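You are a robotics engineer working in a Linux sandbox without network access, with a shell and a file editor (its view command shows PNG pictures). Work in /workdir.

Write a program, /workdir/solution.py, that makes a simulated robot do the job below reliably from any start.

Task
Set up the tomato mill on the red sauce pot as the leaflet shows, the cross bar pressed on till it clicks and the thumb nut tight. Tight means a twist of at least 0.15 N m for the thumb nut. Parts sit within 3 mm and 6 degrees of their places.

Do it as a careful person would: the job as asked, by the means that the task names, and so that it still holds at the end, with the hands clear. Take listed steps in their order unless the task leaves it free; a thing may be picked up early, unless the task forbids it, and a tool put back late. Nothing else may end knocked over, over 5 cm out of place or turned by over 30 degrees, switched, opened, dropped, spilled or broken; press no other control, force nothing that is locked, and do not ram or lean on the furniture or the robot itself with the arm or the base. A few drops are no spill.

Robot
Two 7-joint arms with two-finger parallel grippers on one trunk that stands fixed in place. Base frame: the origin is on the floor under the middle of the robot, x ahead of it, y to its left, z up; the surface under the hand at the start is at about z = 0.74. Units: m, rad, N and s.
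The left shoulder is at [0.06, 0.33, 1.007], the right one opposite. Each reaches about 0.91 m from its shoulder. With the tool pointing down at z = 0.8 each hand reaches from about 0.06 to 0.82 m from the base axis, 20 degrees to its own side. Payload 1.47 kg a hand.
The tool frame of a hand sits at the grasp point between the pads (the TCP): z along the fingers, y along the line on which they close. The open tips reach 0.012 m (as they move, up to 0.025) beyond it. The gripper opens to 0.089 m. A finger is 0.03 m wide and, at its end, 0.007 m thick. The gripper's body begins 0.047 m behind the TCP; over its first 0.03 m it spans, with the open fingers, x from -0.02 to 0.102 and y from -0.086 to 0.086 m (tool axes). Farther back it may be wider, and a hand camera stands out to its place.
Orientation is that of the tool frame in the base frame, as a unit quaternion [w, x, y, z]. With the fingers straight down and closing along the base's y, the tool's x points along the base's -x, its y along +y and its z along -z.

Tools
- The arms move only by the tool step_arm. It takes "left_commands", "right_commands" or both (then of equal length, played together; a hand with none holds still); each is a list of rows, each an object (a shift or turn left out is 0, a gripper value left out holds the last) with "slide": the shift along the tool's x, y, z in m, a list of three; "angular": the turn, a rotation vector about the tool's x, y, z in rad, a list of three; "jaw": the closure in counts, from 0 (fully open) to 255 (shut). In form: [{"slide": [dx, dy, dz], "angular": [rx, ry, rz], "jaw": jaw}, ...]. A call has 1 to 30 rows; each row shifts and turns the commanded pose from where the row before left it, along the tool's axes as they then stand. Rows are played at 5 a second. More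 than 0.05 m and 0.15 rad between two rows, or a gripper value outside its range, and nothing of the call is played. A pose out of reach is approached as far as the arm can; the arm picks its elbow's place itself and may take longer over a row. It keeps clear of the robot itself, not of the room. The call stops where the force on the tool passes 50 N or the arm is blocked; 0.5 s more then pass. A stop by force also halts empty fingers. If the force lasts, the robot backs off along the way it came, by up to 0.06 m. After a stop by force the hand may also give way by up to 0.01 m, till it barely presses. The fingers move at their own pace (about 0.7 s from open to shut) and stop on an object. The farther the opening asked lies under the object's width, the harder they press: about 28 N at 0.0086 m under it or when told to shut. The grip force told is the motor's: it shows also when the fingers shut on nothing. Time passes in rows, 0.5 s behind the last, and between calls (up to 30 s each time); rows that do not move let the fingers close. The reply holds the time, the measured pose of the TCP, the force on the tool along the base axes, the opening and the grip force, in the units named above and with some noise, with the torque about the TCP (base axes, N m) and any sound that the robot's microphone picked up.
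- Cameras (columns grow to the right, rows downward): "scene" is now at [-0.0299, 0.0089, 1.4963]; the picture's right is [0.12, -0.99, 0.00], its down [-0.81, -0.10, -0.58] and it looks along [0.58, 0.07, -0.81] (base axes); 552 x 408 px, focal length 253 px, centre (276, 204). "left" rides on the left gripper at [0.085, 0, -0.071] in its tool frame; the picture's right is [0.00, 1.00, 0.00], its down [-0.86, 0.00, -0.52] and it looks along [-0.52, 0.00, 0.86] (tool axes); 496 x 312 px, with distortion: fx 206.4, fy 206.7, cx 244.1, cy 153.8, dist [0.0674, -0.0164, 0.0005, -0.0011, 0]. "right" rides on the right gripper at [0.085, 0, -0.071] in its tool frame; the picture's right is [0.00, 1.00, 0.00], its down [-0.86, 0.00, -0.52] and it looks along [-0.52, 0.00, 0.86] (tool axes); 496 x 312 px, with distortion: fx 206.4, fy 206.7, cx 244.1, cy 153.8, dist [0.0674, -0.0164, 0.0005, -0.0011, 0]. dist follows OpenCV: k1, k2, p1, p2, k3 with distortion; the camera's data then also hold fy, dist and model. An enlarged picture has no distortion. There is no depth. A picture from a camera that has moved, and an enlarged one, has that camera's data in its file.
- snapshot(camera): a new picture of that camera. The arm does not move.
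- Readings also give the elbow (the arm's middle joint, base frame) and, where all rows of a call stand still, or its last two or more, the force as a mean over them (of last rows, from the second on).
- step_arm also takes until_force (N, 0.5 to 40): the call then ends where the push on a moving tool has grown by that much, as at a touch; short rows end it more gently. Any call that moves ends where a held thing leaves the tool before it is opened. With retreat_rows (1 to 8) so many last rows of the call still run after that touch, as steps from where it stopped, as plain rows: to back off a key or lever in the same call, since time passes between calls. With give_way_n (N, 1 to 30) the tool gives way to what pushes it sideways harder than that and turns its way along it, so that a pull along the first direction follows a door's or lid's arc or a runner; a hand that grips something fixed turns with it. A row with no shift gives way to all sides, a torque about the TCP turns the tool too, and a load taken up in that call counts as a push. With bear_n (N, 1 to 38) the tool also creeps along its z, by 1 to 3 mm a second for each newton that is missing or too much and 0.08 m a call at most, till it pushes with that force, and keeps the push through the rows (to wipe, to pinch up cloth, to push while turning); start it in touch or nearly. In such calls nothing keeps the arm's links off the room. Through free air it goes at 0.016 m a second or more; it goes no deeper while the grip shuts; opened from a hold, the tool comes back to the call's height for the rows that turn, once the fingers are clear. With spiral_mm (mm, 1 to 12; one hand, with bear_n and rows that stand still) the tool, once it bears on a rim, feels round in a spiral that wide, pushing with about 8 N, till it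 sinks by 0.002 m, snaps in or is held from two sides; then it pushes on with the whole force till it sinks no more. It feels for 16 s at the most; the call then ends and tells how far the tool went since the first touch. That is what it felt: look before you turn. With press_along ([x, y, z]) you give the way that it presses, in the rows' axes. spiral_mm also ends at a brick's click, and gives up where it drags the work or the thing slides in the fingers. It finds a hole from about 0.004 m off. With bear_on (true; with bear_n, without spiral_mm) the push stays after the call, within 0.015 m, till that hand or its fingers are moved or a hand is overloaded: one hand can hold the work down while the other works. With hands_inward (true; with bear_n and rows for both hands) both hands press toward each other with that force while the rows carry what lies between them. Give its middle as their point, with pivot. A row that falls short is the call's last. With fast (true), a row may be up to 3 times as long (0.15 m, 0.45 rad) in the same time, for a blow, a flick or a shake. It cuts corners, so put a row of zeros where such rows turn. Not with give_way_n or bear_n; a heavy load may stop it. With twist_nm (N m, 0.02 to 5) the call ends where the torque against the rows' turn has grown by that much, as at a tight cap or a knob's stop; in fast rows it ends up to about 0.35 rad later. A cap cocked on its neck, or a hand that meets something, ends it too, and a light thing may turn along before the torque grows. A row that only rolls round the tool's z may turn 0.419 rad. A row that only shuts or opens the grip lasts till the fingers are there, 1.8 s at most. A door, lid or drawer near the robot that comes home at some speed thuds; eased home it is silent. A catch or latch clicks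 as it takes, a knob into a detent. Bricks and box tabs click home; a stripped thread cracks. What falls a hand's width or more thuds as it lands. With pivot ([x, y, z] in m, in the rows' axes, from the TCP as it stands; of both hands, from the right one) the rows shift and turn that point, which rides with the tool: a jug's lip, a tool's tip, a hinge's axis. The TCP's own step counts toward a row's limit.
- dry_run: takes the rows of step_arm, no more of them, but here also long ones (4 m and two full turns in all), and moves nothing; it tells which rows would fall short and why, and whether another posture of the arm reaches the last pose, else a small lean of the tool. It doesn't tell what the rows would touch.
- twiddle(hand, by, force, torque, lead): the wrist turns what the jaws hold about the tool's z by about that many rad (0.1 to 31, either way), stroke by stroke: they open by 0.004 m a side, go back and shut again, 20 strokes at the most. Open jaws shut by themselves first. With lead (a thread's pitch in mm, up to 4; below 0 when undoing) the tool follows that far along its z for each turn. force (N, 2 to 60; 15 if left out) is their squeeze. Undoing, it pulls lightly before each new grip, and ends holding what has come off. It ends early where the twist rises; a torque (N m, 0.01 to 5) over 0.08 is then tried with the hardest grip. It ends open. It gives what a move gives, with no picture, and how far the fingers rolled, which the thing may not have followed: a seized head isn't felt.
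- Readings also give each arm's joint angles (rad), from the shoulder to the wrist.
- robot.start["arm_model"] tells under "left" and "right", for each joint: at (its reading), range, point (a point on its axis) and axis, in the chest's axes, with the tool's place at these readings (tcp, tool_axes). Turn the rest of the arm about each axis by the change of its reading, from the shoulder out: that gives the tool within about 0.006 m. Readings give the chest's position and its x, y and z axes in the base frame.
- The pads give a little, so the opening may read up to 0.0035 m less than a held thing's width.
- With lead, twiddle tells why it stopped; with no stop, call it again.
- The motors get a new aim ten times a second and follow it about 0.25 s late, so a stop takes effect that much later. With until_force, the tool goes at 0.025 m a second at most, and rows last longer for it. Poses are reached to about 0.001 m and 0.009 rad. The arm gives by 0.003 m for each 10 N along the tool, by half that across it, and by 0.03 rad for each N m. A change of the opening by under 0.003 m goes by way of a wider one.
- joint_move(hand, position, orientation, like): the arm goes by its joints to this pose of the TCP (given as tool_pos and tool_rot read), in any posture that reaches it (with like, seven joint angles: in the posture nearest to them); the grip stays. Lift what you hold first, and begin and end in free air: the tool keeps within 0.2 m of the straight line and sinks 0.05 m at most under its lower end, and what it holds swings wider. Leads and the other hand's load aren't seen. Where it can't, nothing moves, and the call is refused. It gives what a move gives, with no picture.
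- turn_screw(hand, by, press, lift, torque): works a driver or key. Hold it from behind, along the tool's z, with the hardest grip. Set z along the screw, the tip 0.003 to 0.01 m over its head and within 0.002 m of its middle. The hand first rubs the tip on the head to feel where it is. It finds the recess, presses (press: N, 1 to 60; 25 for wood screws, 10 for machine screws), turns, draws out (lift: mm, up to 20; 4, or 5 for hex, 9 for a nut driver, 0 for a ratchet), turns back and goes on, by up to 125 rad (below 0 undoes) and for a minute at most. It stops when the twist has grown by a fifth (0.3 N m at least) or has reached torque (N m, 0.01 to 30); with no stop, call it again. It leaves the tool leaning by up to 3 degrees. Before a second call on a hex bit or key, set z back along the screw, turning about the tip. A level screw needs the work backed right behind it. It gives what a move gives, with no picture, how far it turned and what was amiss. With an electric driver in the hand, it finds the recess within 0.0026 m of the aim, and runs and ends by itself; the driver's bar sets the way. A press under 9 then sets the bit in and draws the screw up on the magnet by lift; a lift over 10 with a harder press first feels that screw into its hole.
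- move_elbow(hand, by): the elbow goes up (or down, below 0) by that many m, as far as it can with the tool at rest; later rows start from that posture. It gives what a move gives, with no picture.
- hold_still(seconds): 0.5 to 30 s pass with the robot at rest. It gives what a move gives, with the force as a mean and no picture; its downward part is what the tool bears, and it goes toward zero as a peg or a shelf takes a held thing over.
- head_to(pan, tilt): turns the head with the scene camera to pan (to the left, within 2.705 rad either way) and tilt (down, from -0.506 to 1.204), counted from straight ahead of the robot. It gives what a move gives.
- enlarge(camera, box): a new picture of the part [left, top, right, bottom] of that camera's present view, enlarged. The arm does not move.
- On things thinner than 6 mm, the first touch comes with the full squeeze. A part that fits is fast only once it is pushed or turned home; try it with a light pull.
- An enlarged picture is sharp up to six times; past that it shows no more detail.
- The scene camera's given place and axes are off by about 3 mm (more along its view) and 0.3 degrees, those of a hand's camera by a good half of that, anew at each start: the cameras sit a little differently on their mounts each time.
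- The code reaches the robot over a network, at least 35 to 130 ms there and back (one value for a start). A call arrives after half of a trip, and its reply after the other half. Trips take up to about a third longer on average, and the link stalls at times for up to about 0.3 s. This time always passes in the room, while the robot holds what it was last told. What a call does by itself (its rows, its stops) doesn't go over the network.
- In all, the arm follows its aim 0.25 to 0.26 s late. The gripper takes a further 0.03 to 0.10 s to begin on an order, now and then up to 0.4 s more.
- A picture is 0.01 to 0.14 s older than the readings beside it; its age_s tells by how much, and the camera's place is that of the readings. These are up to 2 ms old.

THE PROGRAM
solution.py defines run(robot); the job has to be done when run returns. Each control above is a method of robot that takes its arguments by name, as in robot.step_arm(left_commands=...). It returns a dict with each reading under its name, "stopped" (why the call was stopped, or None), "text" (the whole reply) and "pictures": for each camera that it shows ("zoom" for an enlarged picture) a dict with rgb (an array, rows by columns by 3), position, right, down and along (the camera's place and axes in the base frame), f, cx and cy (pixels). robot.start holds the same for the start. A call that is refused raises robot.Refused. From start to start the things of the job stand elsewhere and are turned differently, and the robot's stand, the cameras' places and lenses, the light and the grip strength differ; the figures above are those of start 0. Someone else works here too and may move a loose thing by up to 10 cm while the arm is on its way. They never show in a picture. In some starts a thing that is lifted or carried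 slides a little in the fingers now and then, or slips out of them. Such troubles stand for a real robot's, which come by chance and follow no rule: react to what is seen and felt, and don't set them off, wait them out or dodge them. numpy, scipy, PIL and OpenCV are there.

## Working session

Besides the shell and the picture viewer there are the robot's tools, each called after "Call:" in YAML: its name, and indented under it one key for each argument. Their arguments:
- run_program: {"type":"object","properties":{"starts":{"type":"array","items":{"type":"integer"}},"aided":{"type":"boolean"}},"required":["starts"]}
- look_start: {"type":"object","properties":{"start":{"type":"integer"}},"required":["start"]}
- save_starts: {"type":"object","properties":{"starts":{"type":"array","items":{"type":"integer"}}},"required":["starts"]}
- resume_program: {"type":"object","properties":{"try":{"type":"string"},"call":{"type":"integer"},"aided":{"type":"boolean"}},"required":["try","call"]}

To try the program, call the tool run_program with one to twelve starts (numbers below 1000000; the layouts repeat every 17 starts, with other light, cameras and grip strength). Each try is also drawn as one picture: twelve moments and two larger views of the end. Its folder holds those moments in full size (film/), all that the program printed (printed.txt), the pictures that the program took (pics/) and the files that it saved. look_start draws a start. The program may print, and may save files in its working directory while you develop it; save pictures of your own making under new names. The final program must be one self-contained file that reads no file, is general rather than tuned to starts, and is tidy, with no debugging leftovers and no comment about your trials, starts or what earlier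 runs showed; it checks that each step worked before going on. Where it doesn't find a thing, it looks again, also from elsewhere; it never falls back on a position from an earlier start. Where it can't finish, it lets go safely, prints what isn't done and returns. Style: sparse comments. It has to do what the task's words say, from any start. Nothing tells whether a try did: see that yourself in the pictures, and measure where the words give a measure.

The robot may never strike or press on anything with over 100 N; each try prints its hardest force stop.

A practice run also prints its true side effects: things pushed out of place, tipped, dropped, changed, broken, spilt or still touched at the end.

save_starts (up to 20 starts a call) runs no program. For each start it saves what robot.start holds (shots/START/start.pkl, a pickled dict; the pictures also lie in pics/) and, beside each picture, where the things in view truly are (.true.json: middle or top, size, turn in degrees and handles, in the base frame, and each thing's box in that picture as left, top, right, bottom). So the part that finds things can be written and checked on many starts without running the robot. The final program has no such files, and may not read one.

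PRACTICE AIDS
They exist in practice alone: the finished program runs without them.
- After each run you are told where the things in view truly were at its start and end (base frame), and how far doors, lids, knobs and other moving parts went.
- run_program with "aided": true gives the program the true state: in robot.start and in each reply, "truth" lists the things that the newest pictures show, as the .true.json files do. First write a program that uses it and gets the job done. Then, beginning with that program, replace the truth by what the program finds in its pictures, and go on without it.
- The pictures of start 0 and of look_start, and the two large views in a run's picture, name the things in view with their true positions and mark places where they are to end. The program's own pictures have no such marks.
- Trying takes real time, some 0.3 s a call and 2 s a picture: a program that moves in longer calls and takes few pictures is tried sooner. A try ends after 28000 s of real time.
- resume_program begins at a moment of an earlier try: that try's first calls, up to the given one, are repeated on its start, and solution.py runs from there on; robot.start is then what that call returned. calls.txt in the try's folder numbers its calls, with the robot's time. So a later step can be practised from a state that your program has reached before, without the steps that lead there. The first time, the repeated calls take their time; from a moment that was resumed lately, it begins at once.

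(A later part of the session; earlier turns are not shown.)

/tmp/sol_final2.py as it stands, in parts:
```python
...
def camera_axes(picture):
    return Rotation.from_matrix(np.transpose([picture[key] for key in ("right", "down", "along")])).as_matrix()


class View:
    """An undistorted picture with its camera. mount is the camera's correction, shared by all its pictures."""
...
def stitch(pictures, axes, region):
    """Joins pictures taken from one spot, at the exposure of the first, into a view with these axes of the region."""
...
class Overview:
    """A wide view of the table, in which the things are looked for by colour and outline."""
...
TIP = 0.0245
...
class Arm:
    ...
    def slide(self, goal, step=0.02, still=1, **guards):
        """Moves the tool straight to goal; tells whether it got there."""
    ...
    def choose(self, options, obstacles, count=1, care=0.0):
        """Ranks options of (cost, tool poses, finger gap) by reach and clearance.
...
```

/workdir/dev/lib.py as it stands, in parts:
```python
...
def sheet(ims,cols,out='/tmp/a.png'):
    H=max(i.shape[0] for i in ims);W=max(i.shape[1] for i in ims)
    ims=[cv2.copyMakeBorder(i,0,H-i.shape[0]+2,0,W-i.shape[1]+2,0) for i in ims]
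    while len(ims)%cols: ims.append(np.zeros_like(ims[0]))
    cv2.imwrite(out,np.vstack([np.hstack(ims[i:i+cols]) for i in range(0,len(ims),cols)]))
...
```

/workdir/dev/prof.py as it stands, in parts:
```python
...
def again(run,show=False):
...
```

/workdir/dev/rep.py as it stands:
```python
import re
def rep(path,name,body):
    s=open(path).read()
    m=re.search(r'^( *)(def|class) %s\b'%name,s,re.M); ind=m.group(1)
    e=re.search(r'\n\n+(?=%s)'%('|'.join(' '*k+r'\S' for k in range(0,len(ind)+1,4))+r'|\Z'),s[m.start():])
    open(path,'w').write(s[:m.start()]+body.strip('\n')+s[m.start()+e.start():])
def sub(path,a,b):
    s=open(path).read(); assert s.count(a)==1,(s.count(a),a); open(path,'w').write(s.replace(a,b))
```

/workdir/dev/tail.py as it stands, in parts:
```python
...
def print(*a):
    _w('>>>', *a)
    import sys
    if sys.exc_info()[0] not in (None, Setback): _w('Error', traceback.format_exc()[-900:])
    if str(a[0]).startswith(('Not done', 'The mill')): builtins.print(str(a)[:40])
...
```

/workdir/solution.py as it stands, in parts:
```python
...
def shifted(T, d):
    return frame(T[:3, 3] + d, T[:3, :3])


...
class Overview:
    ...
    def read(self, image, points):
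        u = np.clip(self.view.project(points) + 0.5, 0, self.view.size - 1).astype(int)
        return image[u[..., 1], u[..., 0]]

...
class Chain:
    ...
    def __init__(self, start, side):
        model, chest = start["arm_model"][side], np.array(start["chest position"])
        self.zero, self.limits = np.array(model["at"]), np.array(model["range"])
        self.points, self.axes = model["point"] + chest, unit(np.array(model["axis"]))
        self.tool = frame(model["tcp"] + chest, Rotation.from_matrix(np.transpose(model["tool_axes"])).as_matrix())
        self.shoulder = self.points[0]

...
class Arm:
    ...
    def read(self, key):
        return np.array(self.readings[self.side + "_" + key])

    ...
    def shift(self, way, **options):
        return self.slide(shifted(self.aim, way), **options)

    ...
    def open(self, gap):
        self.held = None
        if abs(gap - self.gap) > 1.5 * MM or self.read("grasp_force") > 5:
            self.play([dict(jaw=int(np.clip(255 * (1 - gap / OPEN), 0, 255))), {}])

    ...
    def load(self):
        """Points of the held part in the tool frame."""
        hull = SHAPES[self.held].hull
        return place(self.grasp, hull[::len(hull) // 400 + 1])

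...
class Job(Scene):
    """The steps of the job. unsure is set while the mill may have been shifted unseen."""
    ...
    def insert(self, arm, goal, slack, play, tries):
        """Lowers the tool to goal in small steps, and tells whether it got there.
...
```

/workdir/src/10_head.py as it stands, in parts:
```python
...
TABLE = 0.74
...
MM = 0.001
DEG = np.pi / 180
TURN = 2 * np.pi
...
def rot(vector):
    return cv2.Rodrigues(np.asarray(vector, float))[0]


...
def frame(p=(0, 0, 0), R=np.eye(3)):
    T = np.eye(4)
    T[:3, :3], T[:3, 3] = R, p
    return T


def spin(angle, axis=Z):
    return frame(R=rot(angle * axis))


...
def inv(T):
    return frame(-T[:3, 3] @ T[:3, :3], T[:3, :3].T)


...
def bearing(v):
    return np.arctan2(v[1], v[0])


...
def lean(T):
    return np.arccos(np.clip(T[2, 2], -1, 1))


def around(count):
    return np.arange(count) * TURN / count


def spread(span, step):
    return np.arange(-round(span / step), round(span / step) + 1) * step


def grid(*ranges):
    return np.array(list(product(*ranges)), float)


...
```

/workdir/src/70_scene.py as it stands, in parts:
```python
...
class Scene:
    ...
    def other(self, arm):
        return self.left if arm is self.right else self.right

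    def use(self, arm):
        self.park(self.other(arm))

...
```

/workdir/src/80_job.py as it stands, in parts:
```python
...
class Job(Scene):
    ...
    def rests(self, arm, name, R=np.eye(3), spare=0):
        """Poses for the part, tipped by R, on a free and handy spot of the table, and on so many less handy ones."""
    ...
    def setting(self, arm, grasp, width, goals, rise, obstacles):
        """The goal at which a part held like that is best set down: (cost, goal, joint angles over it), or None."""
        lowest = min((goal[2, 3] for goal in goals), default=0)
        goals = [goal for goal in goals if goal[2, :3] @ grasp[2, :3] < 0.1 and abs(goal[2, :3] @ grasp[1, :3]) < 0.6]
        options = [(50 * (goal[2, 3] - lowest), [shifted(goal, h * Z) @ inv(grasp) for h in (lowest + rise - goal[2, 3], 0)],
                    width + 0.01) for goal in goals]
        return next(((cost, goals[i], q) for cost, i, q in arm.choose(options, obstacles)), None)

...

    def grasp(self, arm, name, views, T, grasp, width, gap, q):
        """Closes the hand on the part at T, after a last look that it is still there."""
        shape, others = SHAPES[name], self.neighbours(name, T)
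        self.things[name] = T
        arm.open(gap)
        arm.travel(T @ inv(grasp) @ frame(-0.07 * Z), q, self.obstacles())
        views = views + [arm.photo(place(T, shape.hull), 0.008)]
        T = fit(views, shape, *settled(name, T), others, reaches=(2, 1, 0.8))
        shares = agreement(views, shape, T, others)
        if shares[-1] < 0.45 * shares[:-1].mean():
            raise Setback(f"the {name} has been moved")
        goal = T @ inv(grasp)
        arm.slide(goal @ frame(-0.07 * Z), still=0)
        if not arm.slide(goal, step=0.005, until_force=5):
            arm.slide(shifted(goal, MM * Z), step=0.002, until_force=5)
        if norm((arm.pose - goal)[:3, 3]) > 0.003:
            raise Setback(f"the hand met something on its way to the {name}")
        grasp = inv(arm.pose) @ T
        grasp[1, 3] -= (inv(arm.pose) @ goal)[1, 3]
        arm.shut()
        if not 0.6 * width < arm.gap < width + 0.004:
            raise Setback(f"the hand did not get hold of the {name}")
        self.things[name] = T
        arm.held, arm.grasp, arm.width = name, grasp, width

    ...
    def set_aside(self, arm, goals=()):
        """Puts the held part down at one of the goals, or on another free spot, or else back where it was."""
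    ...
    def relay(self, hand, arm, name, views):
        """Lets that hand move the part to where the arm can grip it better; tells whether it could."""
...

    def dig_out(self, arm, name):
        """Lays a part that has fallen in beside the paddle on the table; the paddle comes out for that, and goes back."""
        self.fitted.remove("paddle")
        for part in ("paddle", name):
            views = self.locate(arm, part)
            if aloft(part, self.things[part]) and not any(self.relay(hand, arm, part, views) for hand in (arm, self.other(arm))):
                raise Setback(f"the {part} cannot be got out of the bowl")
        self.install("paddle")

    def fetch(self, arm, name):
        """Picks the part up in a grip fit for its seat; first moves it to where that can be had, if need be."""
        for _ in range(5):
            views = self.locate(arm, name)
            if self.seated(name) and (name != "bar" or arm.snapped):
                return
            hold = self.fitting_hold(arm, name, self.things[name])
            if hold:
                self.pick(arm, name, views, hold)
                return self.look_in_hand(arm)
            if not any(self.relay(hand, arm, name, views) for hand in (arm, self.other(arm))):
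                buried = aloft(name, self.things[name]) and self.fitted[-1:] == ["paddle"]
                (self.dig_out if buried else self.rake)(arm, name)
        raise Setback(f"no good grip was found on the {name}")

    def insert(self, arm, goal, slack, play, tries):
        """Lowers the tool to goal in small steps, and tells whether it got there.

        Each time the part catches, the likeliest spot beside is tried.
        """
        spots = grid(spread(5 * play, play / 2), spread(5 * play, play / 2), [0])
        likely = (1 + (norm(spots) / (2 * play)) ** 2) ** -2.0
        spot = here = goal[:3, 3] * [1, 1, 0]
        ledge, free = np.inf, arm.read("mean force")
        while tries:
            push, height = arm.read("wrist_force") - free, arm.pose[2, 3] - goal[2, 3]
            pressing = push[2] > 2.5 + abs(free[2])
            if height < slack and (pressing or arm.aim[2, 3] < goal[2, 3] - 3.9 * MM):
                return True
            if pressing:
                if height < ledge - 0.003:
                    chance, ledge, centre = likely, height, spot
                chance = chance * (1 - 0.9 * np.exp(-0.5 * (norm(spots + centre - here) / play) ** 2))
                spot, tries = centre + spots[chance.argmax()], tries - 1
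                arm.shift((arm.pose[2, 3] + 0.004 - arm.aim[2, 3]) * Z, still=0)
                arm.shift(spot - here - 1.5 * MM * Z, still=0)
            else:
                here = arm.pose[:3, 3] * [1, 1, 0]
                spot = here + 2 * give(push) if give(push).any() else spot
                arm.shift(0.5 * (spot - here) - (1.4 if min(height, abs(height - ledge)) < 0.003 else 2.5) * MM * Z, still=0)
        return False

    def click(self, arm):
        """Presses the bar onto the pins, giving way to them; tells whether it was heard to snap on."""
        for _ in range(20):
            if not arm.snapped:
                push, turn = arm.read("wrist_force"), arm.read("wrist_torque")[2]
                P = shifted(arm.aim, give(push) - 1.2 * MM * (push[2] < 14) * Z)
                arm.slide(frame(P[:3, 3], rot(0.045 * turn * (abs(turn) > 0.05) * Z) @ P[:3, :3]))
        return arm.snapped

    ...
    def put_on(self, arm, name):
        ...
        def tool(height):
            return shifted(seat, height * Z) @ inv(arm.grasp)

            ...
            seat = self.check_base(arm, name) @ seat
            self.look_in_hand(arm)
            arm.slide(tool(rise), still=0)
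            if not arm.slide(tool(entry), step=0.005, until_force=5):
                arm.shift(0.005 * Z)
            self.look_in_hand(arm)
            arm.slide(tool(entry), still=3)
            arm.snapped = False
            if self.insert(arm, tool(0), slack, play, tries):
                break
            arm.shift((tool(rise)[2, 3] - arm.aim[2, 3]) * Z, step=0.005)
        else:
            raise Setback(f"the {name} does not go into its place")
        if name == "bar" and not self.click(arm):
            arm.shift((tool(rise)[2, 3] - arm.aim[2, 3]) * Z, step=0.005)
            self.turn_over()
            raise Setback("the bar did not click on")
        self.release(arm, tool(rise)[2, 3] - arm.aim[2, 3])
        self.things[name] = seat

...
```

```bash
cd /workdir; sed -n 60,243p src/30_vision.py; cat /tmp/t7.py; cat dev/fake.py
```

```text
    def pixels(self, local):
        return self.f * local[..., :2] / np.maximum(local[..., 2:], MM) + self.middle

    def project(self, points):
        return self.pixels(place(inv(self.pose), points))

    def on_level(self, pixels, z):
        pose = self.pose
        rays = np.c_[(pixels - self.middle) / self.f, np.ones(len(pixels))] @ pose[:3, :3].T
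        return pose[:3, 3] + rays * (z - pose[2, 3]) / rays[:, 2:]

    def shade(self, points):
        """How bright the picture is at the points, against the whole of it."""
        column, row = self.project(points).clip(0, self.size - 1).astype(int).T
        return np.median(self.rgb[row, column].max(1)) / (np.median(self.rgb.max(2)) + 1)

    def speckle(self, points, reach):
        """How strongly (0 to 1) edges of every direction gather within reach of the points."""
        blur = int(np.clip(reach * self.f / norm(points[0] - self.pose[:3, 3]) + 0.5, 2, 12))
        column, row = self.project(points).clip(0, self.size - 1).astype(int).T
        return self.edge_maps(blur)[:, row, column].min(0).mean() / 255

    def edges(self, shape, T, others=(), cell=4):
        """The visible edge points of a shape at T (in its own frame), and the direction across each in the picture."""
        to_camera = inv(self.pose)
        M = to_camera @ T
        points, across = shape.outline(inv(M)[:3, 3])
        local = place(M, points)
        u = self.pixels(local)
        keep = np.flatnonzero((local[:, 2] > 0.02) & (u > 3).all(1) & (u < self.size - 4).all(1))
        faces = [place(M, shape.faces), place(to_camera, self.fingers)]
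        faces += [place(to_camera @ pose, other.faces) for other, pose in others]
        keep = keep[~hidden(local[keep], np.concatenate(faces))]
        keep = keep[np.unique((u[keep] // cell) @ [1, 4096], return_index=True)[1]]
        return points[keep], unit(across[keep] @ M[:2, :3].T)

    def discount(self, things):
        """Blots out the fingers, and the edges that these things account for, except the ledge that the disc's rim follows."""
        blots = np.zeros((8, *self.size[::-1]), np.uint8)
        for shape, T in things:
            points, across = self.edges(shape, T, things, 1)
            blotted = (points[:, 2] > 0.015) | (shape is not SHAPES["bowl"])
            column, row = self.project(place(T, points[blotted])).round().astype(int).T
            for error in (-0.25, 0, 0.25):
                blots[octant(bearing(across[blotted].T) + error), row, column] = 1
        xx, xy, yy = np.moveaxis(self.tensor, 2, 0)
        blot = np.choose(octant(np.arctan2(2 * xy, xx - yy) / 2), [cv2.dilate(b, disk(4)) for b in blots])
        for corners in self.project(self.fingers).clip(-9999, 9999).astype(np.int32):
            cv2.fillConvexPoly(blot, corners, 1)
        self.tensor[blot > 0], self.maps = 0, {}

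    def peaks(self, u, across, reach):
        """Offsets and strengths (0 to 1) of the edges that cross each point's normal within reach pixels."""
        steps = np.arange(-np.ceil(reach) - 1, np.ceil(reach) + 1.1, 0.5)
        along = across[:, ::-1] * [1, -1]
        grid = u[:, None, None] + steps[:, None, None] * across[:, None, None] + [[-1.5], [0], [1.5]] * along[:, None, None]
        samples = cv2.remap(self.tensor, grid.reshape(len(u), -1, 2).astype(np.float32), None, cv2.INTER_LINEAR)
        xx, xy, yy = np.moveaxis(samples[:, ::3] + samples[:, 1::3] + samples[:, 2::3], 2, 0) / 3
        nx, ny = across[:, :1], across[:, 1:]
        energy = xx * nx * nx + 2 * xy * nx * ny + yy * ny * ny
        g = np.sqrt(np.maximum(energy - 4 * (xx + yy - energy), 0))
        a, b, c = g[:, :-2], g[:, 1:-1], g[:, 2:]
        peak = (b > a) & (b >= c)
        return steps[1:-1] + peak * 0.25 * (a - c) / np.minimum(a - 2 * b + c, -1e-6), peak * b * b / (b * b + self.grain)

    def edge_maps(self, blur):
        """For eight directions, how strong an edge of that direction lies within blur pixels."""
        if blur not in self.maps:
            xx, xy, yy = np.moveaxis(self.tensor, 2, 0)
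            energy, angle = np.hypot(xx - yy, 2 * xy), np.arctan2(2 * xy, xx - yy)
            strength = 255 * energy / (energy + 3 * self.grain)
            maps = [np.uint8(strength * np.maximum(np.cos(angle - np.float32(a)), 0) ** 2) for a in around(8)]
            self.maps[blur] = np.stack([cv2.blur(cv2.dilate(m, disk(blur)), (blur | 1,) * 2) for m in maps])
        return self.maps[blur]

    def sweep(self, shape, T, shifts, blur, greed=0.0):
        """How well the shape's edges are matched at each shift from T; with greed, a pose counts more for showing more."""
        points, across = self.edges(shape, T, (), 2 * blur)
        if len(points) < 8:
            return np.zeros(len(shifts))
        every = slice(None, None, len(points) // 150 + 1)
        pose = self.pose
        x, y, z = np.float32(place(inv(pose) @ T, points[every]).T[:, None]) + np.float32((shifts @ pose[:3, :3]).T[..., None])
        zoom = np.float32(self.f) / np.maximum(z, MM)
        column, row = ((v * zoom + np.float32(middle + 0.5)).clip(0, int(size) - 1).astype(np.int32)
                       for v, middle, size in zip((x, y), self.middle, self.size))
        strengths = self.edge_maps(blur).take((octant(bearing(across[every].T)) * self.size[1] + row) * self.size[0] + column)
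        return strengths.mean(1) / 255 * len(points) ** greed


def agreement(views, shape, T, others=()):
    """The share of the shape's edges that the picture bears out, for each view that should show some."""
    shares = []
    for view in views:
        points, across = view.edges(shape, T, others)
        if len(points) >= 8:
            local = place(inv(view.pose) @ T, points)
            slack = np.hypot(0.8, 0.35 * MM * view.f / local[:, 2:])
            offsets, strengths = view.peaks(view.pixels(local), across, 2 * slack.max())
            shares.append((strengths * np.exp(-0.5 * (offsets / slack) ** 2)).max(1).mean())
    return np.array(shares or [0.0])


def fit(views, shape, start, doubt, others=(), prior=None, axes=np.eye(3), pivot=None, calibrate=False,
        reaches=(3, 1.5, 0.8)):
    """Pulls the shape's edges onto those in the views.

    doubt is how far the pose may be from prior: three shifts and three turns about pivot, along the given axes.
    With calibrate, the mount of the views' camera is fitted too.
    """
    T, prior, mount = start, start if prior is None else prior, views[0].mount
    pivot = shape.centre if pivot is None else pivot
    stiffness = np.zeros((12, 12))
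    stiffness[:6, :6] = np.kron(np.eye(2), axes) @ np.diag(np.array(doubt) ** -2.0) @ np.kron(np.eye(2), axes.T)
    stiffness[6:, 6:] = np.diag(np.repeat([1.5 * MM, 0.005], 3) ** -2.0)
    for reach in reaches:
        found = []
        for view in views:
            points, across = view.edges(shape, T, others)
            if len(points):
                local = place(inv(view.pose) @ T, points)
                pixel = np.median(local[:, 2]) / view.f
                window, u = max(2, reach * MM / pixel), view.pixels(local)
                offsets, strengths = view.peaks(u, across, window)
                found.append((view, points, across, dot(u, across)[:, None] + offsets, strengths, window, pixel))
        for narrowing in (0.7, 0.55, 0.45, 0.35, 0.3):
            centre = place(T, pivot)
            H = stiffness.copy()
            g = stiffness @ np.r_[place(prior, pivot) - centre, rotvec(prior @ inv(T)), -mount]
            for view, points, across, targets, strengths, window, pixel in found:
                pose, world = view.pose, place(T, points)
                local = place(inv(pose), world)
                misses = targets - dot(view.pixels(local), across)[:, None]
                weights = strengths / (1 + (misses / (window * narrowing)) ** 2) ** 2
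                best = np.arange(len(points)), weights.argmax(1)
                slope = np.c_[across, -dot(across, local[:, :2]) / local[:, 2]] * view.f / local[:, 2:]
                pull = slope @ pose[:3, :3].T
                J = np.c_[pull, np.cross(world - centre, pull), -slope * calibrate, np.cross(slope, local) * calibrate]
                w = weights[best] / (2 ** 2 + (0.6 * MM / pixel) ** 2)
                H += (J.T * w) @ J
                g += (J.T * w) @ misses[best]
            step = np.linalg.solve(H, g)
            T = frame(centre + step[:3], rot(step[3:6])) @ shifted(T, -centre)
            if calibrate:
                mount += step[6:]
    return T


def scan(views, shape, starts, shifts, step, keep=4, greed=0.0, floor=None):
    """The best few of the starting poses, each moved by the shift that suits the views best and keeps it over the floor."""
    distances = [norm(place(starts[0], shape.centre) - view.pose[:3, 3]) for view in views]
    blurs = [int(np.clip(0.6 * step * view.f / d + 0.5, 2, 7)) for view, d in zip(views, distances)]
    trials = []
    for T in starts:
        free = shifts
        if floor:
            points = place(T, shape.hull[::len(shape.hull) // 40]) + shifts[:, None]
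            free = shifts[(points[..., 2] > floor(points) - step).all(1)]
        if len(free):
            scores = sum(view.sweep(shape, T, free, blur, greed) for view, blur in zip(views, blurs))
            trials.append((scores.max(), shifted(T, free[scores.argmax()])))
    return [T for _, T in sorted(trials, key=lambda trial: -trial[0])[:keep]] or starts[:1]


def rummage(views, shape, others, spots, step, floor):
    """Poses, best first, of a part that has fallen any way round among the others, its middle near one of the spots."""
    for view in views:
        view.discount(others)
    random, middle = np.random.default_rng(), spots.mean(0)
    turns = random.normal(size=(int(np.clip(30000 * shape.radius, 350, 2000)), 4))
    turns[::3, :2] *= 0.3
    turns = Rotation.from_quat(turns).as_matrix()
    best = scan(views, shape, [frame(middle - R @ shape.centre, R) for R in turns], spots - middle, step, 30, 0.5, floor)
    for step, keep in ((0.8 * step, 20), (0.5 * step, 12), (0.35 * step, 8)):
        starts = list(best)
        for T, trial in product(best, range(24)):
            roll = rot(random.normal(0, 0.8) * X * (trial % 3 == 1) + random.normal(0, 1.2 * step / shape.radius, 3))
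            starts.append(T @ spin(random.uniform(0, TURN) * (trial % 3 == 2)) @ frame(shape.centre - roll @ shape.centre, roll))
        best = scan(views, shape, starts, grid(*[spread(2 * step, step)] * 3), step, keep, 0.5, floor)
    best = [fit(views, shape, T, [0.01, 0.01, 0.01, 0.2, 0.2, 0.2], others, reaches=(5, 3, 2, 1)) for T in best]
    return sorted(best, key=lambda T: -agreement(views, shape, T, others).mean())


exec(open('/workdir/dev/fake.py').read())
def states(r):
    f=open('/workdir/runs/'+r+'/state.pkl','rb'); out=[]
    while True:
        try: out.append(pickle.load(f))
        except EOFError: return out
st=[s for s in states('046_start321') if s['step'][-1]=='spring'][0]
r=FR(); r.start=pickle.load(open('/workdir/shots/%d/start.pkl'%(321%17),'rb')); j=Job(r); fake(j.left); fake(j.right); j.park(j.left); j.park(j.right)
for k in ('things','fitted','table','wall','fixtures','backdrop'): setattr(j,k,st[k])
B=j.things['bowl']; P=j.things['paddle']; g=np.random.default_rng(int(sys.argv[1]))
for i in range(7):
    a=g.uniform(0,TURN); rr=g.choice([0.03,0.042,0.048]); yaw=a+TURN/4+g.normal(0,0.3) if rr>.045 else g.uniform(0,TURN)
    R=rot(yaw*Z)@rot(Y*TURN/4); T=frame(B[:3,3]+rr*heading(np.array(a))+0.0157*Z-R@SHAPES['spring'].centre,R)
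    j.things['spring']=T; j.things['paddle']=P
    n1=len(j.holds(j.right,'spring',T,True)); del j.things['paddle']
    n2=len(j.holds(j.right,'spring',T,True))
    print('a %.0f r %.0f rel %.0f'%(a/DEG,rr*1000,wrap(yaw-a,np.pi)/DEG),'with paddle',n1,'without',n2,flush=True)
exec(open('/workdir/dev/lib.py').read())
class FR:
    class Refused(Exception): pass
def fake(arm):
    def swing(goal,q):
        arm.aim=goal; arm.readings[arm.side+'_joint angles']=q; setp(goal); arm.n+=1
    def setp(goal):
        arm.readings[arm.side+'_tool_pos']=goal[:3,3]; arm.readings[arm.side+'_tool_rot']=np.roll(Rotation.from_matrix(goal[:3,:3]).as_quat(),1)
    def slide(goal,*a,**k):
        arm.aim=goal; setp(goal); arm.readings[arm.side+'_joint angles']=arm.chain.solve(goal[None],arm.read('joint angles')[2])[0][0]; return True
    arm.steer=lambda *a: None; arm.n=0; arm.swing=swing; arm.slide=slide; arm.play=lambda *a,**k: True
def setup(k):
    s=survey_data(k); v=View(stitch([s['full']]+s['tiles'],camera_axes(s['full']),grid((0.15,0.9),(-0.68,0.55),(TABLE,TABLE+0.12)))); o=Overview(v); TR=tdict(s['truth']); c=o.leaflet(); tb=o.table()
    things,cn=pickle.load(open('/tmp/things%d.pkl'%k,'rb'))
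    for n in TR:
        if n in things and TR[n]['tilt']<1: things[n]=from_truth(TR[n])
        elif n=='spring': things[n]=shifted(resting(n,rot((TR[n]['yaw']*DEG)*Z)@rot(X*TURN/4)),np.array(TR[n]['centre'])*[1,1,0])
    r=FR(); r.start=pickle.load(open('/workdir/shots/%d/start.pkl'%k,'rb')); j=Job(r); fake(j.left); fake(j.right)
    j.park(j.left); j.park(j.right)
    j.table=tb; j.wall=tb[1]-0.013; j.things=things
    j.fixtures=np.vstack([resample(resample(np.array([c[:2],c[:1:-1]]),0.01).swapaxes(0,1),0.01).reshape(-1,3),cn.reshape(-1,3)])
    j.locate=lambda *a: []
    def grasp(arm,name,views,T,G,w,gap,q): arm.swing(T@inv(G),q); arm.held,arm.grasp,arm.width=name,G,w
    j.grasp=grasp; j.put_down=lambda arm,d:(arm.shift(-d*Z),j.release(arm,.07))
    return j
```

```bash
cd /workdir; cat dev/mk.sh; cat > /tmp/r330.py <<'E'
def run(robot):
    job = Job(robot); arm = job.right
    def truth():
        r = robot.snapshot(camera="right")
        tr = r["truth"]
        for t in (tr.values() if isinstance(tr, dict) else tr):
            if t["name"].split()[-1] in ("nut", "paddle", "bar", "crank"): print(t["name"], t["centre"], t["foot_top_z"], t["tilt"])
    truth()
    goal = shifted(arm.aim, -0.012 * Z)
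    print("goal", goal[:3, 3], "free", arm.read("mean force"))
    call = arm.call
    def logged(c, **k):
        r = call(c, **k)
        print(np.round((arm.aim - goal)[:3, 3] * 1000, 1), np.round((arm.pose - goal)[:3, 3] * 1000, 1), arm.read("wrist_force"), r["stopped"], "snap" in r["text"] or "click" in r["text"])
        return r
    arm.call = logged
    print(job.insert(arm, goal, 0.003, 0.0006, 4))
    truth()
    arm.shift(0.02 * Z, step=0.003, until_force=3)
    truth()
E
cat src/[1-8]*.py /tmp/r330.py > solution.py
```

```text
#!/bin/bash
cd /workdir; cat src/*.py > solution.py; [ "$1" = clean ] || cat dev/tail.py >> solution.py; python3 -m py_compile solution.py && wc -l solution.py
```

Call:
resume_program:
  try: "048_start330"
  call: 378
  aided: true

```text
start 330: the program crashed; ended at 491 s after 0 calls; force stops 0; side effects: mill nut is still touched; picture: runs/049_start330/film.png
truly, at the start (base frame, m): sauce pot middle [0.571, 0.041, 0.79], turned -4.0 degrees; mill bowl middle [0.661, 0.352, 0.788], turned -50.0 degrees; sieve disc middle [0.367, -0.194, 0.751], turned 66.0 degrees; mill paddle middle [0.344, -0.374, 0.801], turned -60.0 degrees; coil spring middle [0.528, -0.086, 0.757], turned -158.0 degrees; mill crank middle [0.697, -0.436, 0.765], turned 138.0 degrees; cross bar middle [0.487, -0.386, 0.744], turned 10.0 degrees; thumb nut middle [0.805, -0.044, 0.75], turned -125.0 degrees; drying board middle [0.685, -0.235, 0.754], turned -90.0 degrees
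truly, at the end (base frame, m): sauce pot middle [0.571, 0.041, 0.79], turned -4.0 degrees; mill bowl middle [0.518, 0.044, 0.852], turned 86.0 degrees; sieve disc middle [0.572, 0.041, 0.819], turned 33.0 degrees; mill paddle middle [0.571, 0.041, 0.872], turned -33.0 degrees; coil spring middle [0.571, 0.04, 0.871], turned -107.0 degrees; mill crank middle [0.533, 0.064, 0.926], turned 147.0 degrees; cross bar middle [0.571, 0.04, 0.892], turned 86.0 degrees; thumb nut middle [0.569, 0.04, 0.942], turned -85.0 degrees; drying board middle [0.685, -0.235, 0.754], turned -90.0 degrees; tomato mill leaflet middle [0.973, -0.039, 0.873], turned -90.0 degrees
Traceback (most recent call last):
  File "solution.py", line 2034, in run
    job = Job(robot); arm = job.right
  File "solution.py", line 1492, in __init__
    super().__init__(robot)
    ~~~~~~~~~~~~~~~~^^^^^^^
  File "solution.py", line 1186, in __init__
    self.left, self.right = Arm(robot, self.readings, "left"), Arm(robot, self.readings, "right")
                            ~~~^^^^^^^^^^^^^^^^^^^^^^^^^^^^^^
  File "solution.py", line 938, in __init__
    self.camera = robot.start["pictures"][side]
                  ~~~~~~~~~~~~~~~~~~~~~~~^^^^^^
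KeyError: 'left'
```

```bash
cd /workdir; python3 - <<'E'
import pickle
s=pickle.load(open('/workdir/shots/7/start.pkl','rb'))
am=s['arm_model']
t=open('/tmp/r330.py').read()
t=t.replace('    job = Job(robot); arm','''    st = dict(robot.start); st["arm_model"] = %r
    st["pictures"] = {s: robot.snapshot(camera=s)["pictures"][s] for s in ("left", "right")}
    st.setdefault("chest position", [0, 0, 1.0068])
    class R:
        start = st
        Refused = robot.Refused
        def __getattr__(self, k): return getattr(robot, k)
    job = Job(R()); arm'''%(am,))
open('/tmp/r330b.py','w').write(t)
print(type(am['left']['at']))
E
cat src/[1-8]*.py /tmp/r330b.py > solution.py; python3 -m py_compile solution.py
```

```text
<class 'list'>
```

Call:
resume_program:
  try: "048_start330"
  call: 378
  aided: true

```text
start 330: the program ran to its end; ended at 514 s after 29 calls; force stops 0; side effects: mill nut is still touched; picture: runs/050_start330/film.png
truly, at the start (base frame, m): sauce pot middle [0.571, 0.041, 0.79], turned -4.0 degrees; mill bowl middle [0.661, 0.352, 0.788], turned -50.0 degrees; sieve disc middle [0.367, -0.194, 0.751], turned 66.0 degrees; mill paddle middle [0.344, -0.374, 0.801], turned -60.0 degrees; coil spring middle [0.528, -0.086, 0.757], turned -158.0 degrees; mill crank middle [0.697, -0.436, 0.765], turned 138.0 degrees; cross bar middle [0.487, -0.386, 0.744], turned 10.0 degrees; thumb nut middle [0.805, -0.044, 0.75], turned -125.0 degrees; drying board middle [0.685, -0.235, 0.754], turned -90.0 degrees
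truly, at the end (base frame, m): sauce pot middle [0.571, 0.041, 0.79], turned -4.0 degrees; mill bowl middle [0.517, 0.044, 0.852], turned 86.0 degrees; sieve disc middle [0.57, 0.04, 0.819], turned 33.0 degrees; mill paddle middle [0.569, 0.04, 0.872], turned -32.0 degrees; mill crank middle [0.532, 0.064, 0.926], turned 148.0 degrees; cross bar middle [0.57, 0.04, 0.892], turned 86.0 degrees; thumb nut middle [0.569, 0.042, 0.957], turned -87.0 degrees; drying board middle [0.685, -0.235, 0.754], turned -90.0 degrees; tomato mill leaflet middle [0.973, -0.039, 0.873], turned -90.0 degrees
mill paddle [0.571, 0.041, 0.872] [0.809, 0.934] 2
mill crank [0.533, 0.064, 0.926] [0.895, 0.958] 7
cross bar [0.571, 0.04, 0.892] [0.888, 0.896] 0
thumb nut [0.569, 0.04, 0.942] [0.931, 0.952] 4
goal [0.5694 0.038  0.9538] free [-0.21  0.   -0.01]
[0.  0.  9.5] [ 0.4  0.2 11.7] [ 0.2 -0.4  4.1] None False
[ 0.   0.  15.7] [ 0.5  0.2 16.1] [-0.3  0.6  0. ] None False
[-0.6 -0.3 14.2] [-0.7  0.2 14.5] [ 0.2  0.4 -0.3] None False
[-0.6 -0.6 12.8] [ 0.6  0.3 12.7] [-0.9  0.2 -0.7] None False
[-1.2 -0.9 11.4] [-0.8 -0.6 12.1] [ 0.5 -0.1 -0.3] None False
[-1.1 -0.7 10. ] [-0.6 -0.6 12. ] [-0.3 -1.   2. ] None False
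[-1.1 -0.6  8.6] [-0.3 -0.4 11.9] [-0.3 -1.6  2.9] None False
[-1.1 -0.6 15.9] [-0.8 -0.9 16. ] [ 0.3  0.2 -0.1] None False
[ 0.1  0.6 14.4] [ 1.4  1.5 15.7] [-1.1  0.  -0.1] None False
[-0.2  0.2 11.9] [ 0.8  0.9 13.1] [ 0.9  0.4 -0.4] None False
[-0.3  0.  10.5] [ 0.6  1.  10.6] [-0.5  0.5 -0.6] None False
[-0.3 -0.2  9.1] [0.5 0.2 9.3] [-0.2  0.4  0.2] None False
[-0.3  0.1  7.7] [0.1 0.4 8.1] [-0.4  0.5  0.9] None False
[-0.   0.2  5.2] [ 1.2 -0.1  4.8] [ 0.   0.8 -0.4] None False
[-0.3  0.5  2.7] [1.5 0.1 4.7] [-0.3  0.7  1.4] None False
[-0.8  0.8  0.2] [1.2 0.2 4. ] [-0.5  0.1  3.7] None False
[-0.8  0.8  8. ] [0.5 0.  6.1] [ 0.1  0.3 -0.5] None False
[-2.   1.3  6.5] [0.1 0.  4.1] [ 1.5  0.  -1.1] None False
[-1.7  1.3  5.1] [ 0.1 -0.1  4.1] [1.7 0.4 1.7] None False
[-1.5  1.3  3.7] [ 0.1 -0.1  4.1] [ 2.3 -0.4  1.8] None False
[-1.1  1.3  2.3] [0.4 0.1 4. ] [0.1 0.3 4.6] None False
[-1.1  1.3  8. ] [-0.6  0.2  4.1] [ 2.2 -1.6 -2.6] None False
[-0.6  2.3  6.5] [-0.1  2.2  7.5] [-0.5 -0.1  0. ] None False
False
mill paddle [0.569, 0.04, 0.872] [0.809, 0.934] 2
mill crank [0.532, 0.064, 0.926] [0.895, 0.958] 7
cross bar [0.57, 0.04, 0.892] [0.888, 0.896] 0
thumb nut [0.569, 0.042, 0.937] [0.927, 0.947] 1
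[-0.6  2.3 26.5] [ 0.2  2.3 27. ] [-0.8 -0.6 -0.9] None False
mill paddle [0.569, 0.04, 0.872] [0.809, 0.934] 2
mill crank [0.532, 0.064, 0.926] [0.895, 0.958] 7
cross bar [0.57, 0.04, 0.892] [0.888, 0.896] 0
thumb nut [0.569, 0.042, 0.957] [0.947, 0.966] 1
```

```bash
cat /workdir/runs/050_start330/printed.txt
```

```text
mill paddle [0.571, 0.041, 0.872] [0.809, 0.934] 2
mill crank [0.533, 0.064, 0.926] [0.895, 0.958] 7
cross bar [0.571, 0.04, 0.892] [0.888, 0.896] 0
thumb nut [0.569, 0.04, 0.942] [0.931, 0.952] 4
goal [0.5694 0.038  0.9538] free [-0.21  0.   -0.01]
[0.  0.  9.5] [ 0.4  0.2 11.7] [ 0.2 -0.4  4.1] None False
[ 0.   0.  15.7] [ 0.5  0.2 16.1] [-0.3  0.6  0. ] None False
[-0.6 -0.3 14.2] [-0.7  0.2 14.5] [ 0.2  0.4 -0.3] None False
[-0.6 -0.6 12.8] [ 0.6  0.3 12.7] [-0.9  0.2 -0.7] None False
[-1.2 -0.9 11.4] [-0.8 -0.6 12.1] [ 0.5 -0.1 -0.3] None False
[-1.1 -0.7 10. ] [-0.6 -0.6 12. ] [-0.3 -1.   2. ] None False
[-1.1 -0.6  8.6] [-0.3 -0.4 11.9] [-0.3 -1.6  2.9] None False
[-1.1 -0.6 15.9] [-0.8 -0.9 16. ] [ 0.3  0.2 -0.1] None False
[ 0.1  0.6 14.4] [ 1.4  1.5 15.7] [-1.1  0.  -0.1] None False
[-0.2  0.2 11.9] [ 0.8  0.9 13.1] [ 0.9  0.4 -0.4] None False
[-0.3  0.  10.5] [ 0.6  1.  10.6] [-0.5  0.5 -0.6] None False
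[-0.3 -0.2  9.1] [0.5 0.2 9.3] [-0.2  0.4  0.2] None False
[-0.3  0.1  7.7] [0.1 0.4 8.1] [-0.4  0.5  0.9] None False
[-0.   0.2  5.2] [ 1.2 -0.1  4.8] [ 0.   0.8 -0.4] None False
[-0.3  0.5  2.7] [1.5 0.1 4.7] [-0.3  0.7  1.4] None False
[-0.8  0.8  0.2] [1.2 0.2 4. ] [-0.5  0.1  3.7] None False
[-0.8  0.8  8. ] [0.5 0.  6.1] [ 0.1  0.3 -0.5] None False
[-2.   1.3  6.5] [0.1 0.  4.1] [ 1.5  0.  -1.1] None False
[-1.7  1.3  5.1] [ 0.1 -0.1  4.1] [1.7 0.4 1.7] None False
[-1.5  1.3  3.7] [ 0.1 -0.1  4.1] [ 2.3 -0.4  1.8] None False
[-1.1  1.3  2.3] [0.4 0.1 4. ] [0.1 0.3 4.6] None False
[-1.1  1.3  8. ] [-0.6  0.2  4.1] [ 2.2 -1.6 -2.6] None False
[-0.6  2.3  6.5] [-0.1  2.2  7.5] [-0.5 -0.1  0. ] None False
False
mill paddle [0.569, 0.04, 0.872] [0.809, 0.934] 2
mill crank [0.532, 0.064, 0.926] [0.895, 0.958] 7
cross bar [0.57, 0.04, 0.892] [0.888, 0.896] 0
thumb nut [0.569, 0.042, 0.937] [0.927, 0.947] 1
[-0.6  2.3 26.5] [ 0.2  2.3 27. ] [-0.8 -0.6 -0.9] None False
mill paddle [0.569, 0.04, 0.872] [0.809, 0.934] 2
mill crank [0.532, 0.064, 0.926] [0.895, 0.958] 7
cross bar [0.57, 0.04, 0.892] [0.888, 0.896] 0
thumb nut [0.569, 0.042, 0.957] [0.947, 0.966] 1
```

```bash
cd /workdir; cp -r src /tmp/src_bak6; cat > /tmp/e1.py <<'E'
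exec(open('dev/rep.py').read())
J='src/80_job.py'
sub(J,'''        Each time the part catches, the likeliest spot beside is tried.
''','''        Each time the part catches, the likeliest spot beside is tried, and it gets likelier that it has sunk in the fingers.
''')
sub(J,'''        ledge, free = np.inf, arm.read("mean force")
''','''        ledge, free, most = np.inf, arm.read("mean force"), slack + 2.5 * MM
''')
sub(J,'''                spot, tries = centre + spots[chance.argmax()], tries - 1
''','''                spot, tries, slack = centre + spots[chance.argmax()], tries - 1, min(slack + 0.35 * MM, most)
''')
sub(J,'''    def click(self, arm):''','''    def withdraw(self, arm, height):
        """Lifts the held part off the mill, and tells whether it came away; if it has taken hold, it is set down again."""
        start = arm.pose
        if arm.shift((height - arm.aim[2, 3]) * Z, step=0.005, until_force=4 if arm.held == "nut" else 12):
            return True
        arm.slide(shifted(start, -0.003 * Z), step=0.002, until_force=12)
        return False

    def click(self, arm):''')
sub(J,'''            if self.insert(arm, tool(0), slack, play, tries):
                break
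            arm.shift((tool(rise)[2, 3] - arm.aim[2, 3]) * Z, step=0.005)
''','''            if self.insert(arm, tool(0), slack, play, tries) or not self.withdraw(arm, tool(rise)[2, 3]):
                break
''')
sub(J,'''    def grasp(self, arm, name, views, T, grasp, width, gap, q):''','''    def grasp(self, arm, name, views, T, grasp, width, gap, q, least=0.6):''')
sub(J,'''        if not 0.6 * width < arm.gap''','''        if not least * width < arm.gap''')
sub(J,'''    def dig_out(self, arm, name):''','''    def flip_disc(self, hand, arm, name, views):
        """Lets that hand turn an upside-down disc over; tells whether it could.

        Its raised rim is pinched aslant, and it swings in line with the pads as it is lifted.
        """
        T, bite, options, details = self.things[name], 0.012, [], []
        if name != "disc" or lean(T) < 2:
            return False
        goals, obstacles = self.rests(arm, name, rot(55 * DEG * X), 3), self.obstacles(name)
        for angle, skew, flip in product(spread(1.6, 0.2), np.array([20, 30, 40]) * DEG, around(2)):
            rim, width = spin(bearing(T[2]) + angle) @ frame([0.058, 0, 0.0015]), bite * np.tan(skew) + 0.003 / np.cos(skew)
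            fingers = frame((TIP - bite) * X, np.c_[-Y, Z, -X]) @ spin(flip)
            P = T @ rim @ spin(skew, Y) @ frame(-bite * np.tan(skew) / 2 * Z) @ fingers
            options.append((abs(angle) + 3 * skew, [P @ frame(-0.07 * Z), P, shifted(P, 0.11 * Z)], width + 0.009))
            details.append((inv(P) @ T, width, inv(frame([0, 0.058, 0.0015]) @ spin(TURN / 4) @ fingers)))
        for _, i, q in hand.choose(options, obstacles, 8):
            grasp, width, hanging = details[i]
            if self.setting(hand, hanging, 0.003, goals, 0.06, obstacles):
                self.use(hand)
                self.grasp(hand, name, views, T, grasp, width, options[i][2], q, least=0.1)
                hand.grasp, hand.width = hanging, MM
                hand.shift(0.11 * Z, step=0.005)
                hand.taken = hand.aim, hand.read("joint angles")
                self.set_aside(hand, goals)
                self.things[name] = frame([*self.things[name][:2, 3], TABLE])
                return True
        return False

    def dig_out(self, arm, name):''')
sub(J,'''            if not any(self.relay(hand, arm, name, views) for hand in (arm, self.other(arm))):
                buried''','''            if not any(move(hand, arm, name, views) for move in (self.flip_disc, self.relay) for hand in (arm, self.other(arm))):
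                buried''')
E
python3 /tmp/e1.py; sed -n 120,140p runs/048_start338/calls.txt | tr '\n' '|'; echo; sed -n 165,190p runs/048_start336/calls.txt | tr '\n' '|'; cat dev/tail.py | head -80; grep -n "def spread" -A4 src/10_head.py
cat > /tmp/t20.py <<'E'
exec(open('/workdir/dev/lib.py').read())
def pic(k,n,kind='zoom',run='048'):
    b=f'/workdir/runs/{run}_start{k}/pics/{n:03d}_{kind}'
    d=json.load(open(b+'.json')); d['rgb']=cv2.imread(b+'.png')[...,::-1].copy()
    for q in ('position','right','down','along'): d[q]=np.array(d[q])
    return d
def over(k,n):
    whole=pic(k,n,'scene'); region=grid((0.15, 0.9), (-0.68, 0.55), (TABLE, TABLE + 0.12))
    return Overview(View(stitch([whole]+[pic(k,n+i) for i in range(1,9)],camera_axes(whole),region)))
if __name__=='__main__':
    ims=[]
    for k,n in ((338,176),(336,207),(330,333)):
        a,b=over(k,6),over(k,n)
        print(a.view.size,b.view.size)
        h,w=np.minimum(a.light.shape,b.light.shape)
        la,lb=[np.log(cv2.GaussianBlur(np.float32(o.view.rgb[:h,:w]),(0,0),1.5)+4) for o in (a,b)]
        d=lb-la; d-=np.median(d,axis=(0,1)); m=np.abs(d).max(2); c=np.abs(d-d.mean(2,keepdims=True)).max(2)
        ims.append(cv2.resize(b.view.rgb[:h,:w,::-1],None,fx=.7,fy=.7)); ims.append(cv2.resize(np.uint8(np.dstack([m*400,m*400,c*1500]).clip(0,255)),None,fx=.7,fy=.7))
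    sheet(ims,2)
E
export OMP_NUM_THREADS=1 OPENBLAS_NUM_THREADS=1; python3 /tmp/t20.py
```

```text
120 185.8 s enlarge|121 188.6 s joint_move|122 189.6 s joint_move|123 192.1 s joint_move|124 193.2 s head_to|125 193.2 s snapshot|126 193.3 s enlarge|127 193.4 s enlarge|128 193.5 s enlarge|129 193.5 s enlarge|130 193.6 s enlarge|131 193.7 s enlarge|132 193.8 s enlarge|133 193.9 s enlarge|134 215.5 s joint_move|135 215.6 s enlarge|136 219.1 s joint_move|137 219.2 s enlarge|138 224.5 s joint_move|139 224.6 s enlarge|140 227.3 s joint_move|
165 313.1 s step_arm|166 315.2 s joint_move|167 315.3 s enlarge|168 318.1 s joint_move|169 318.3 s enlarge|170 323.8 s joint_move|171 323.9 s enlarge|172 326.8 s joint_move|173 326.9 s enlarge|174 330.0 s joint_move|175 330.2 s enlarge|176 334.1 s joint_move|177 334.2 s enlarge|178 337.2 s joint_move|179 338.3 s head_to|180 338.4 s snapshot|181 338.5 s enlarge|182 338.6 s enlarge|183 338.7 s enlarge|184 338.9 s enlarge|185 339.0 s enlarge|186 339.1 s enlarge|187 339.2 s enlarge|188 339.3 s enlarge|189 345.9 s joint_move|190 346.0 s enlarge|

# ================= dev logging
import pickle, time, traceback, builtins, os
_LOG = open('log.txt', 'w'); _TR = {}; _REC = []; _J = []
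def _w(*a):
    _LOG.write(('%.0f ' % _J[0].readings['t'] if _J else '') + ' '.join(str(x) for x in a) + '\n'); _LOG.flush()
def print(*a):
    _w('>>>', *a)
    import sys
    if sys.exc_info()[0] not in (None, Setback): _w('Error', traceback.format_exc()[-900:])
    if str(a[0]).startswith(('Not done', 'The mill')): builtins.print(str(a)[:40])
def _show(T): return '(%.1f,%.1f,%.1f) y%.1f l%.1f' % (*(T[:3, 3] * 1000), bearing(T[:, 0]) / DEG, lean(T) / DEG)
def _err(name, T):
    t = _TR.get(name)
    if not t: return ''
    y = t['yaw'] * DEG; c = np.array(t['centre'], float); m = place(T, SHAPES[name].centre)
    if name == 'bowl': y += TURN / 4; c -= 0.052 * heading(y); m = place(T, 0.04 * Z)
    if name == 'crank': c -= 0.041 * heading(y); m = place(T, 0.02 * Z)
    dy = wrap(bearing(T[:, 0]) - y, np.pi if name in ('pot', 'bar') else TURN) / DEG if name in ('pot', 'bowl', 'paddle', 'bar', 'crank') else 0
    return 'ERR(%.1f,%.1f,%.1f) dy%.1f tilt%d' % (*(m - c)[:2] * 1000, (place(T, SHAPES[name].hull)[:, 2].min() - t['foot_top_z'][0]) * 1000, dy, t['tilt'])
class _Proxy:
    def __init__(s, r): s._r = r; s.start = r.start; s.Refused = r.Refused; s.n = 0
    def __getattr__(s, k):
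        f = getattr(s._r, k)
        def g(**kw):
            s.n += 1
            try: o = f(**kw)
            except s.Refused as e: s.n -= 1; _w('REFUSED', k, str(e)[:200]); raise
            for t in o.get('truth', []) if o.get('pictures') else []: _TR[t['name'].split()[-1]] = t
            extra = [l[:150] for l in o['text'].split('\n') if not l.startswith(('t:', 'left', 'right', 'chest', 'head', 'taken', 'stops so', 'zoom', 'scene', 'truth'))]
            if k not in ('enlarge', 'snapshot'):
                h = kw.get('hand') or ('left' if 'left_commands' in kw else 'right')
                _LOG.write('    #%d %s %s t%.1f p%s F%s M%s gap %.1f q3 %.2f %s\n' % (s.n, k, h[0], o['t'], np.round(np.array(o[h + '_tool_pos']) * 1000, 1).tolist(), o[h + '_wrist_force'], o[h + '_wrist_torque'], o[h + '_finger_gap'] * 1000, o[h + '_joint angles'][2], extra or ''))
                if _J and _J[0].wall is not None and k in ('step_arm', 'joint_move'):
                    a = getattr(_J[0], h); c = a.chain.links(np.array([o[h + '_joint angles']]))[0][:, 1].min() - LINK - _J[0].wall
                    if c < 0.008: _w('NEARWALL %.1f' % (c * 1000))
                    if k == 'joint_move' and abs(np.array(o[h + '_joint angles']) - kw['like']).max() > 0.15: _w('POSTURE', np.round(kw['like'], 2), o[h + '_joint angles'])
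            return o
        return g
def _vd(v): return dict(png=cv2.imencode('.png', v.rgb)[1], f=v.f, middle=v.middle, nominal=v.nominal, mount=v.mount.copy(), fingers=v.fingers)
def _rec(kind, **k):
    _REC.append(dict(kind=kind, t=_J[0].readings['t'], truth=dict(_TR), **k)); pickle.dump(_REC[-1], open('rec.pkl', 'ab'))
def _wrap(cls, name, after=None, before=None):
    f = getattr(cls, name)
    def g(self, *a, **k):
        t = time.process_time(); ctx = before(self, *a, **k) if before else None
        try: r = f(self, *a, **k)
        except Setback as e:
            if after: after(self, e, ctx, time.process_time() - t, *a, **k)
            raise
        if after: after(self, r, ctx, time.process_time() - t, *a, **k)
        return r
    setattr(cls, name, g)
_AG = []; _agreement = agreement
def agreement(views, shape, T, others=()):
    r = _agreement(views, shape, T, others); _AG.append((r, T, views)); del _AG[:-8]; return r
def _after_match(s, r, ctx, dt, arm, name, views, starts, shifts, step):
    sh, T, _ = _AG[-1]
    _w('MATCH#%d' % len(_REC), name, 'FAIL' if isinstance(r, Setback) else 'ok', np.round(sh, 2), _show(T), _err(name, T), 'cpu%.0f' % dt, np.round(arm.mount * 1000, 1) if len(views) > 2 else '')
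    _rec('match', name=name, views=[_vd(v) for v in views], guess=ctx.get(name), T=T, things=ctx, fitted=list(s.fitted), nstarts=len(starts))
_wrap(Scene, 'match', _after_match, lambda s, *a: dict(s.things))
def _after_hand(s, r, ctx, dt, arm):
    name, G = ctx; T = arm.pose @ arm.grasp; d = arm.grasp @ inv(G); pv = (TIP - 0.008) * Z
    _w('HAND#%d' % len(_REC), name, 'FAIL' if isinstance(r, Setback) else 'ok', [round(float(a[0][0]), 2) for a in _AG[-4:]], 'd', np.round((place(d, pv) - pv) * 1000, 1), np.round(rotvec(d) / DEG, 1), _show(T), _err(name, T), 'cpu%.0f' % dt)
    _rec('hand', name=name, views=[_vd(v) for v in _AG[-1][2]], guess=arm.pose @ G, T=T, tool=arm.pose, things=dict(s.things))
_wrap(Scene, 'look_in_hand', _after_hand, lambda s, arm: (arm.held, arm.grasp.copy()))
def _after_last(label):
    def f(s, r, ctx, dt, arm, name, *a):
        sh, T, views = _AG[-1]; nm = name if label == 'GRASP' else 'pot' if name == 'bowl' else 'bowl'
        _w(label + '#%d' % len(_REC), nm, r if isinstance(r, Setback) else 'ok' if r is None or np.allclose(r, np.eye(4)) else 'MOVED', np.round(sh, 2), _show(T), _err(nm, T), 'gap %.1f' % (arm.gap * 1000))
        _rec(label, name=nm, views=[_vd(views[-1])], T=T, tool=arm.pose, things=dict(s.things))
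    return f
_wrap(Job, 'grasp', _after_last('GRASP')); _wrap(Job, 'check_base', _after_last('BASE'))
_wrap(Job, 'holds', lambda s, r, c, dt, arm, name, T, m=False: (not r or dt > 5) and _w('HOLDS', name, m, len(r), 'cpu%.0f' % dt))
def _after_plan(s, r, ctx, dt, arm, name, holds, goals, rise):
    makeshift = rise == 0.06
    if not holds: return
    if r: P = r[0] @ inv(r[1]); _w('PLAN', name, 'makeshift' * makeshift, 'tilt %.0f pitch %.0f yaw %.0f gap %.0f q' % (np.arccos(-P[2, 2]) / DEG, np.arccos(np.clip(-r[1][2, 2], -1, 1)) / DEG, bearing(P[:, 0]) / DEG, r[3] * 1000), np.round(r[4], 2), 'cpu%.0f' % dt)
    else: _w('PLAN', name, 'makeshift' * makeshift, 'NONE cpu%.0f' % dt)
97:def spread(span, step):
98-    return np.arange(-round(span / step), round(span / step) + 1) * step
99-
100-
101-def grid(*ranges):
[1830  712] [1830  712]
[1831  713] [1831  713]
[1828  711] [1828  711]
```

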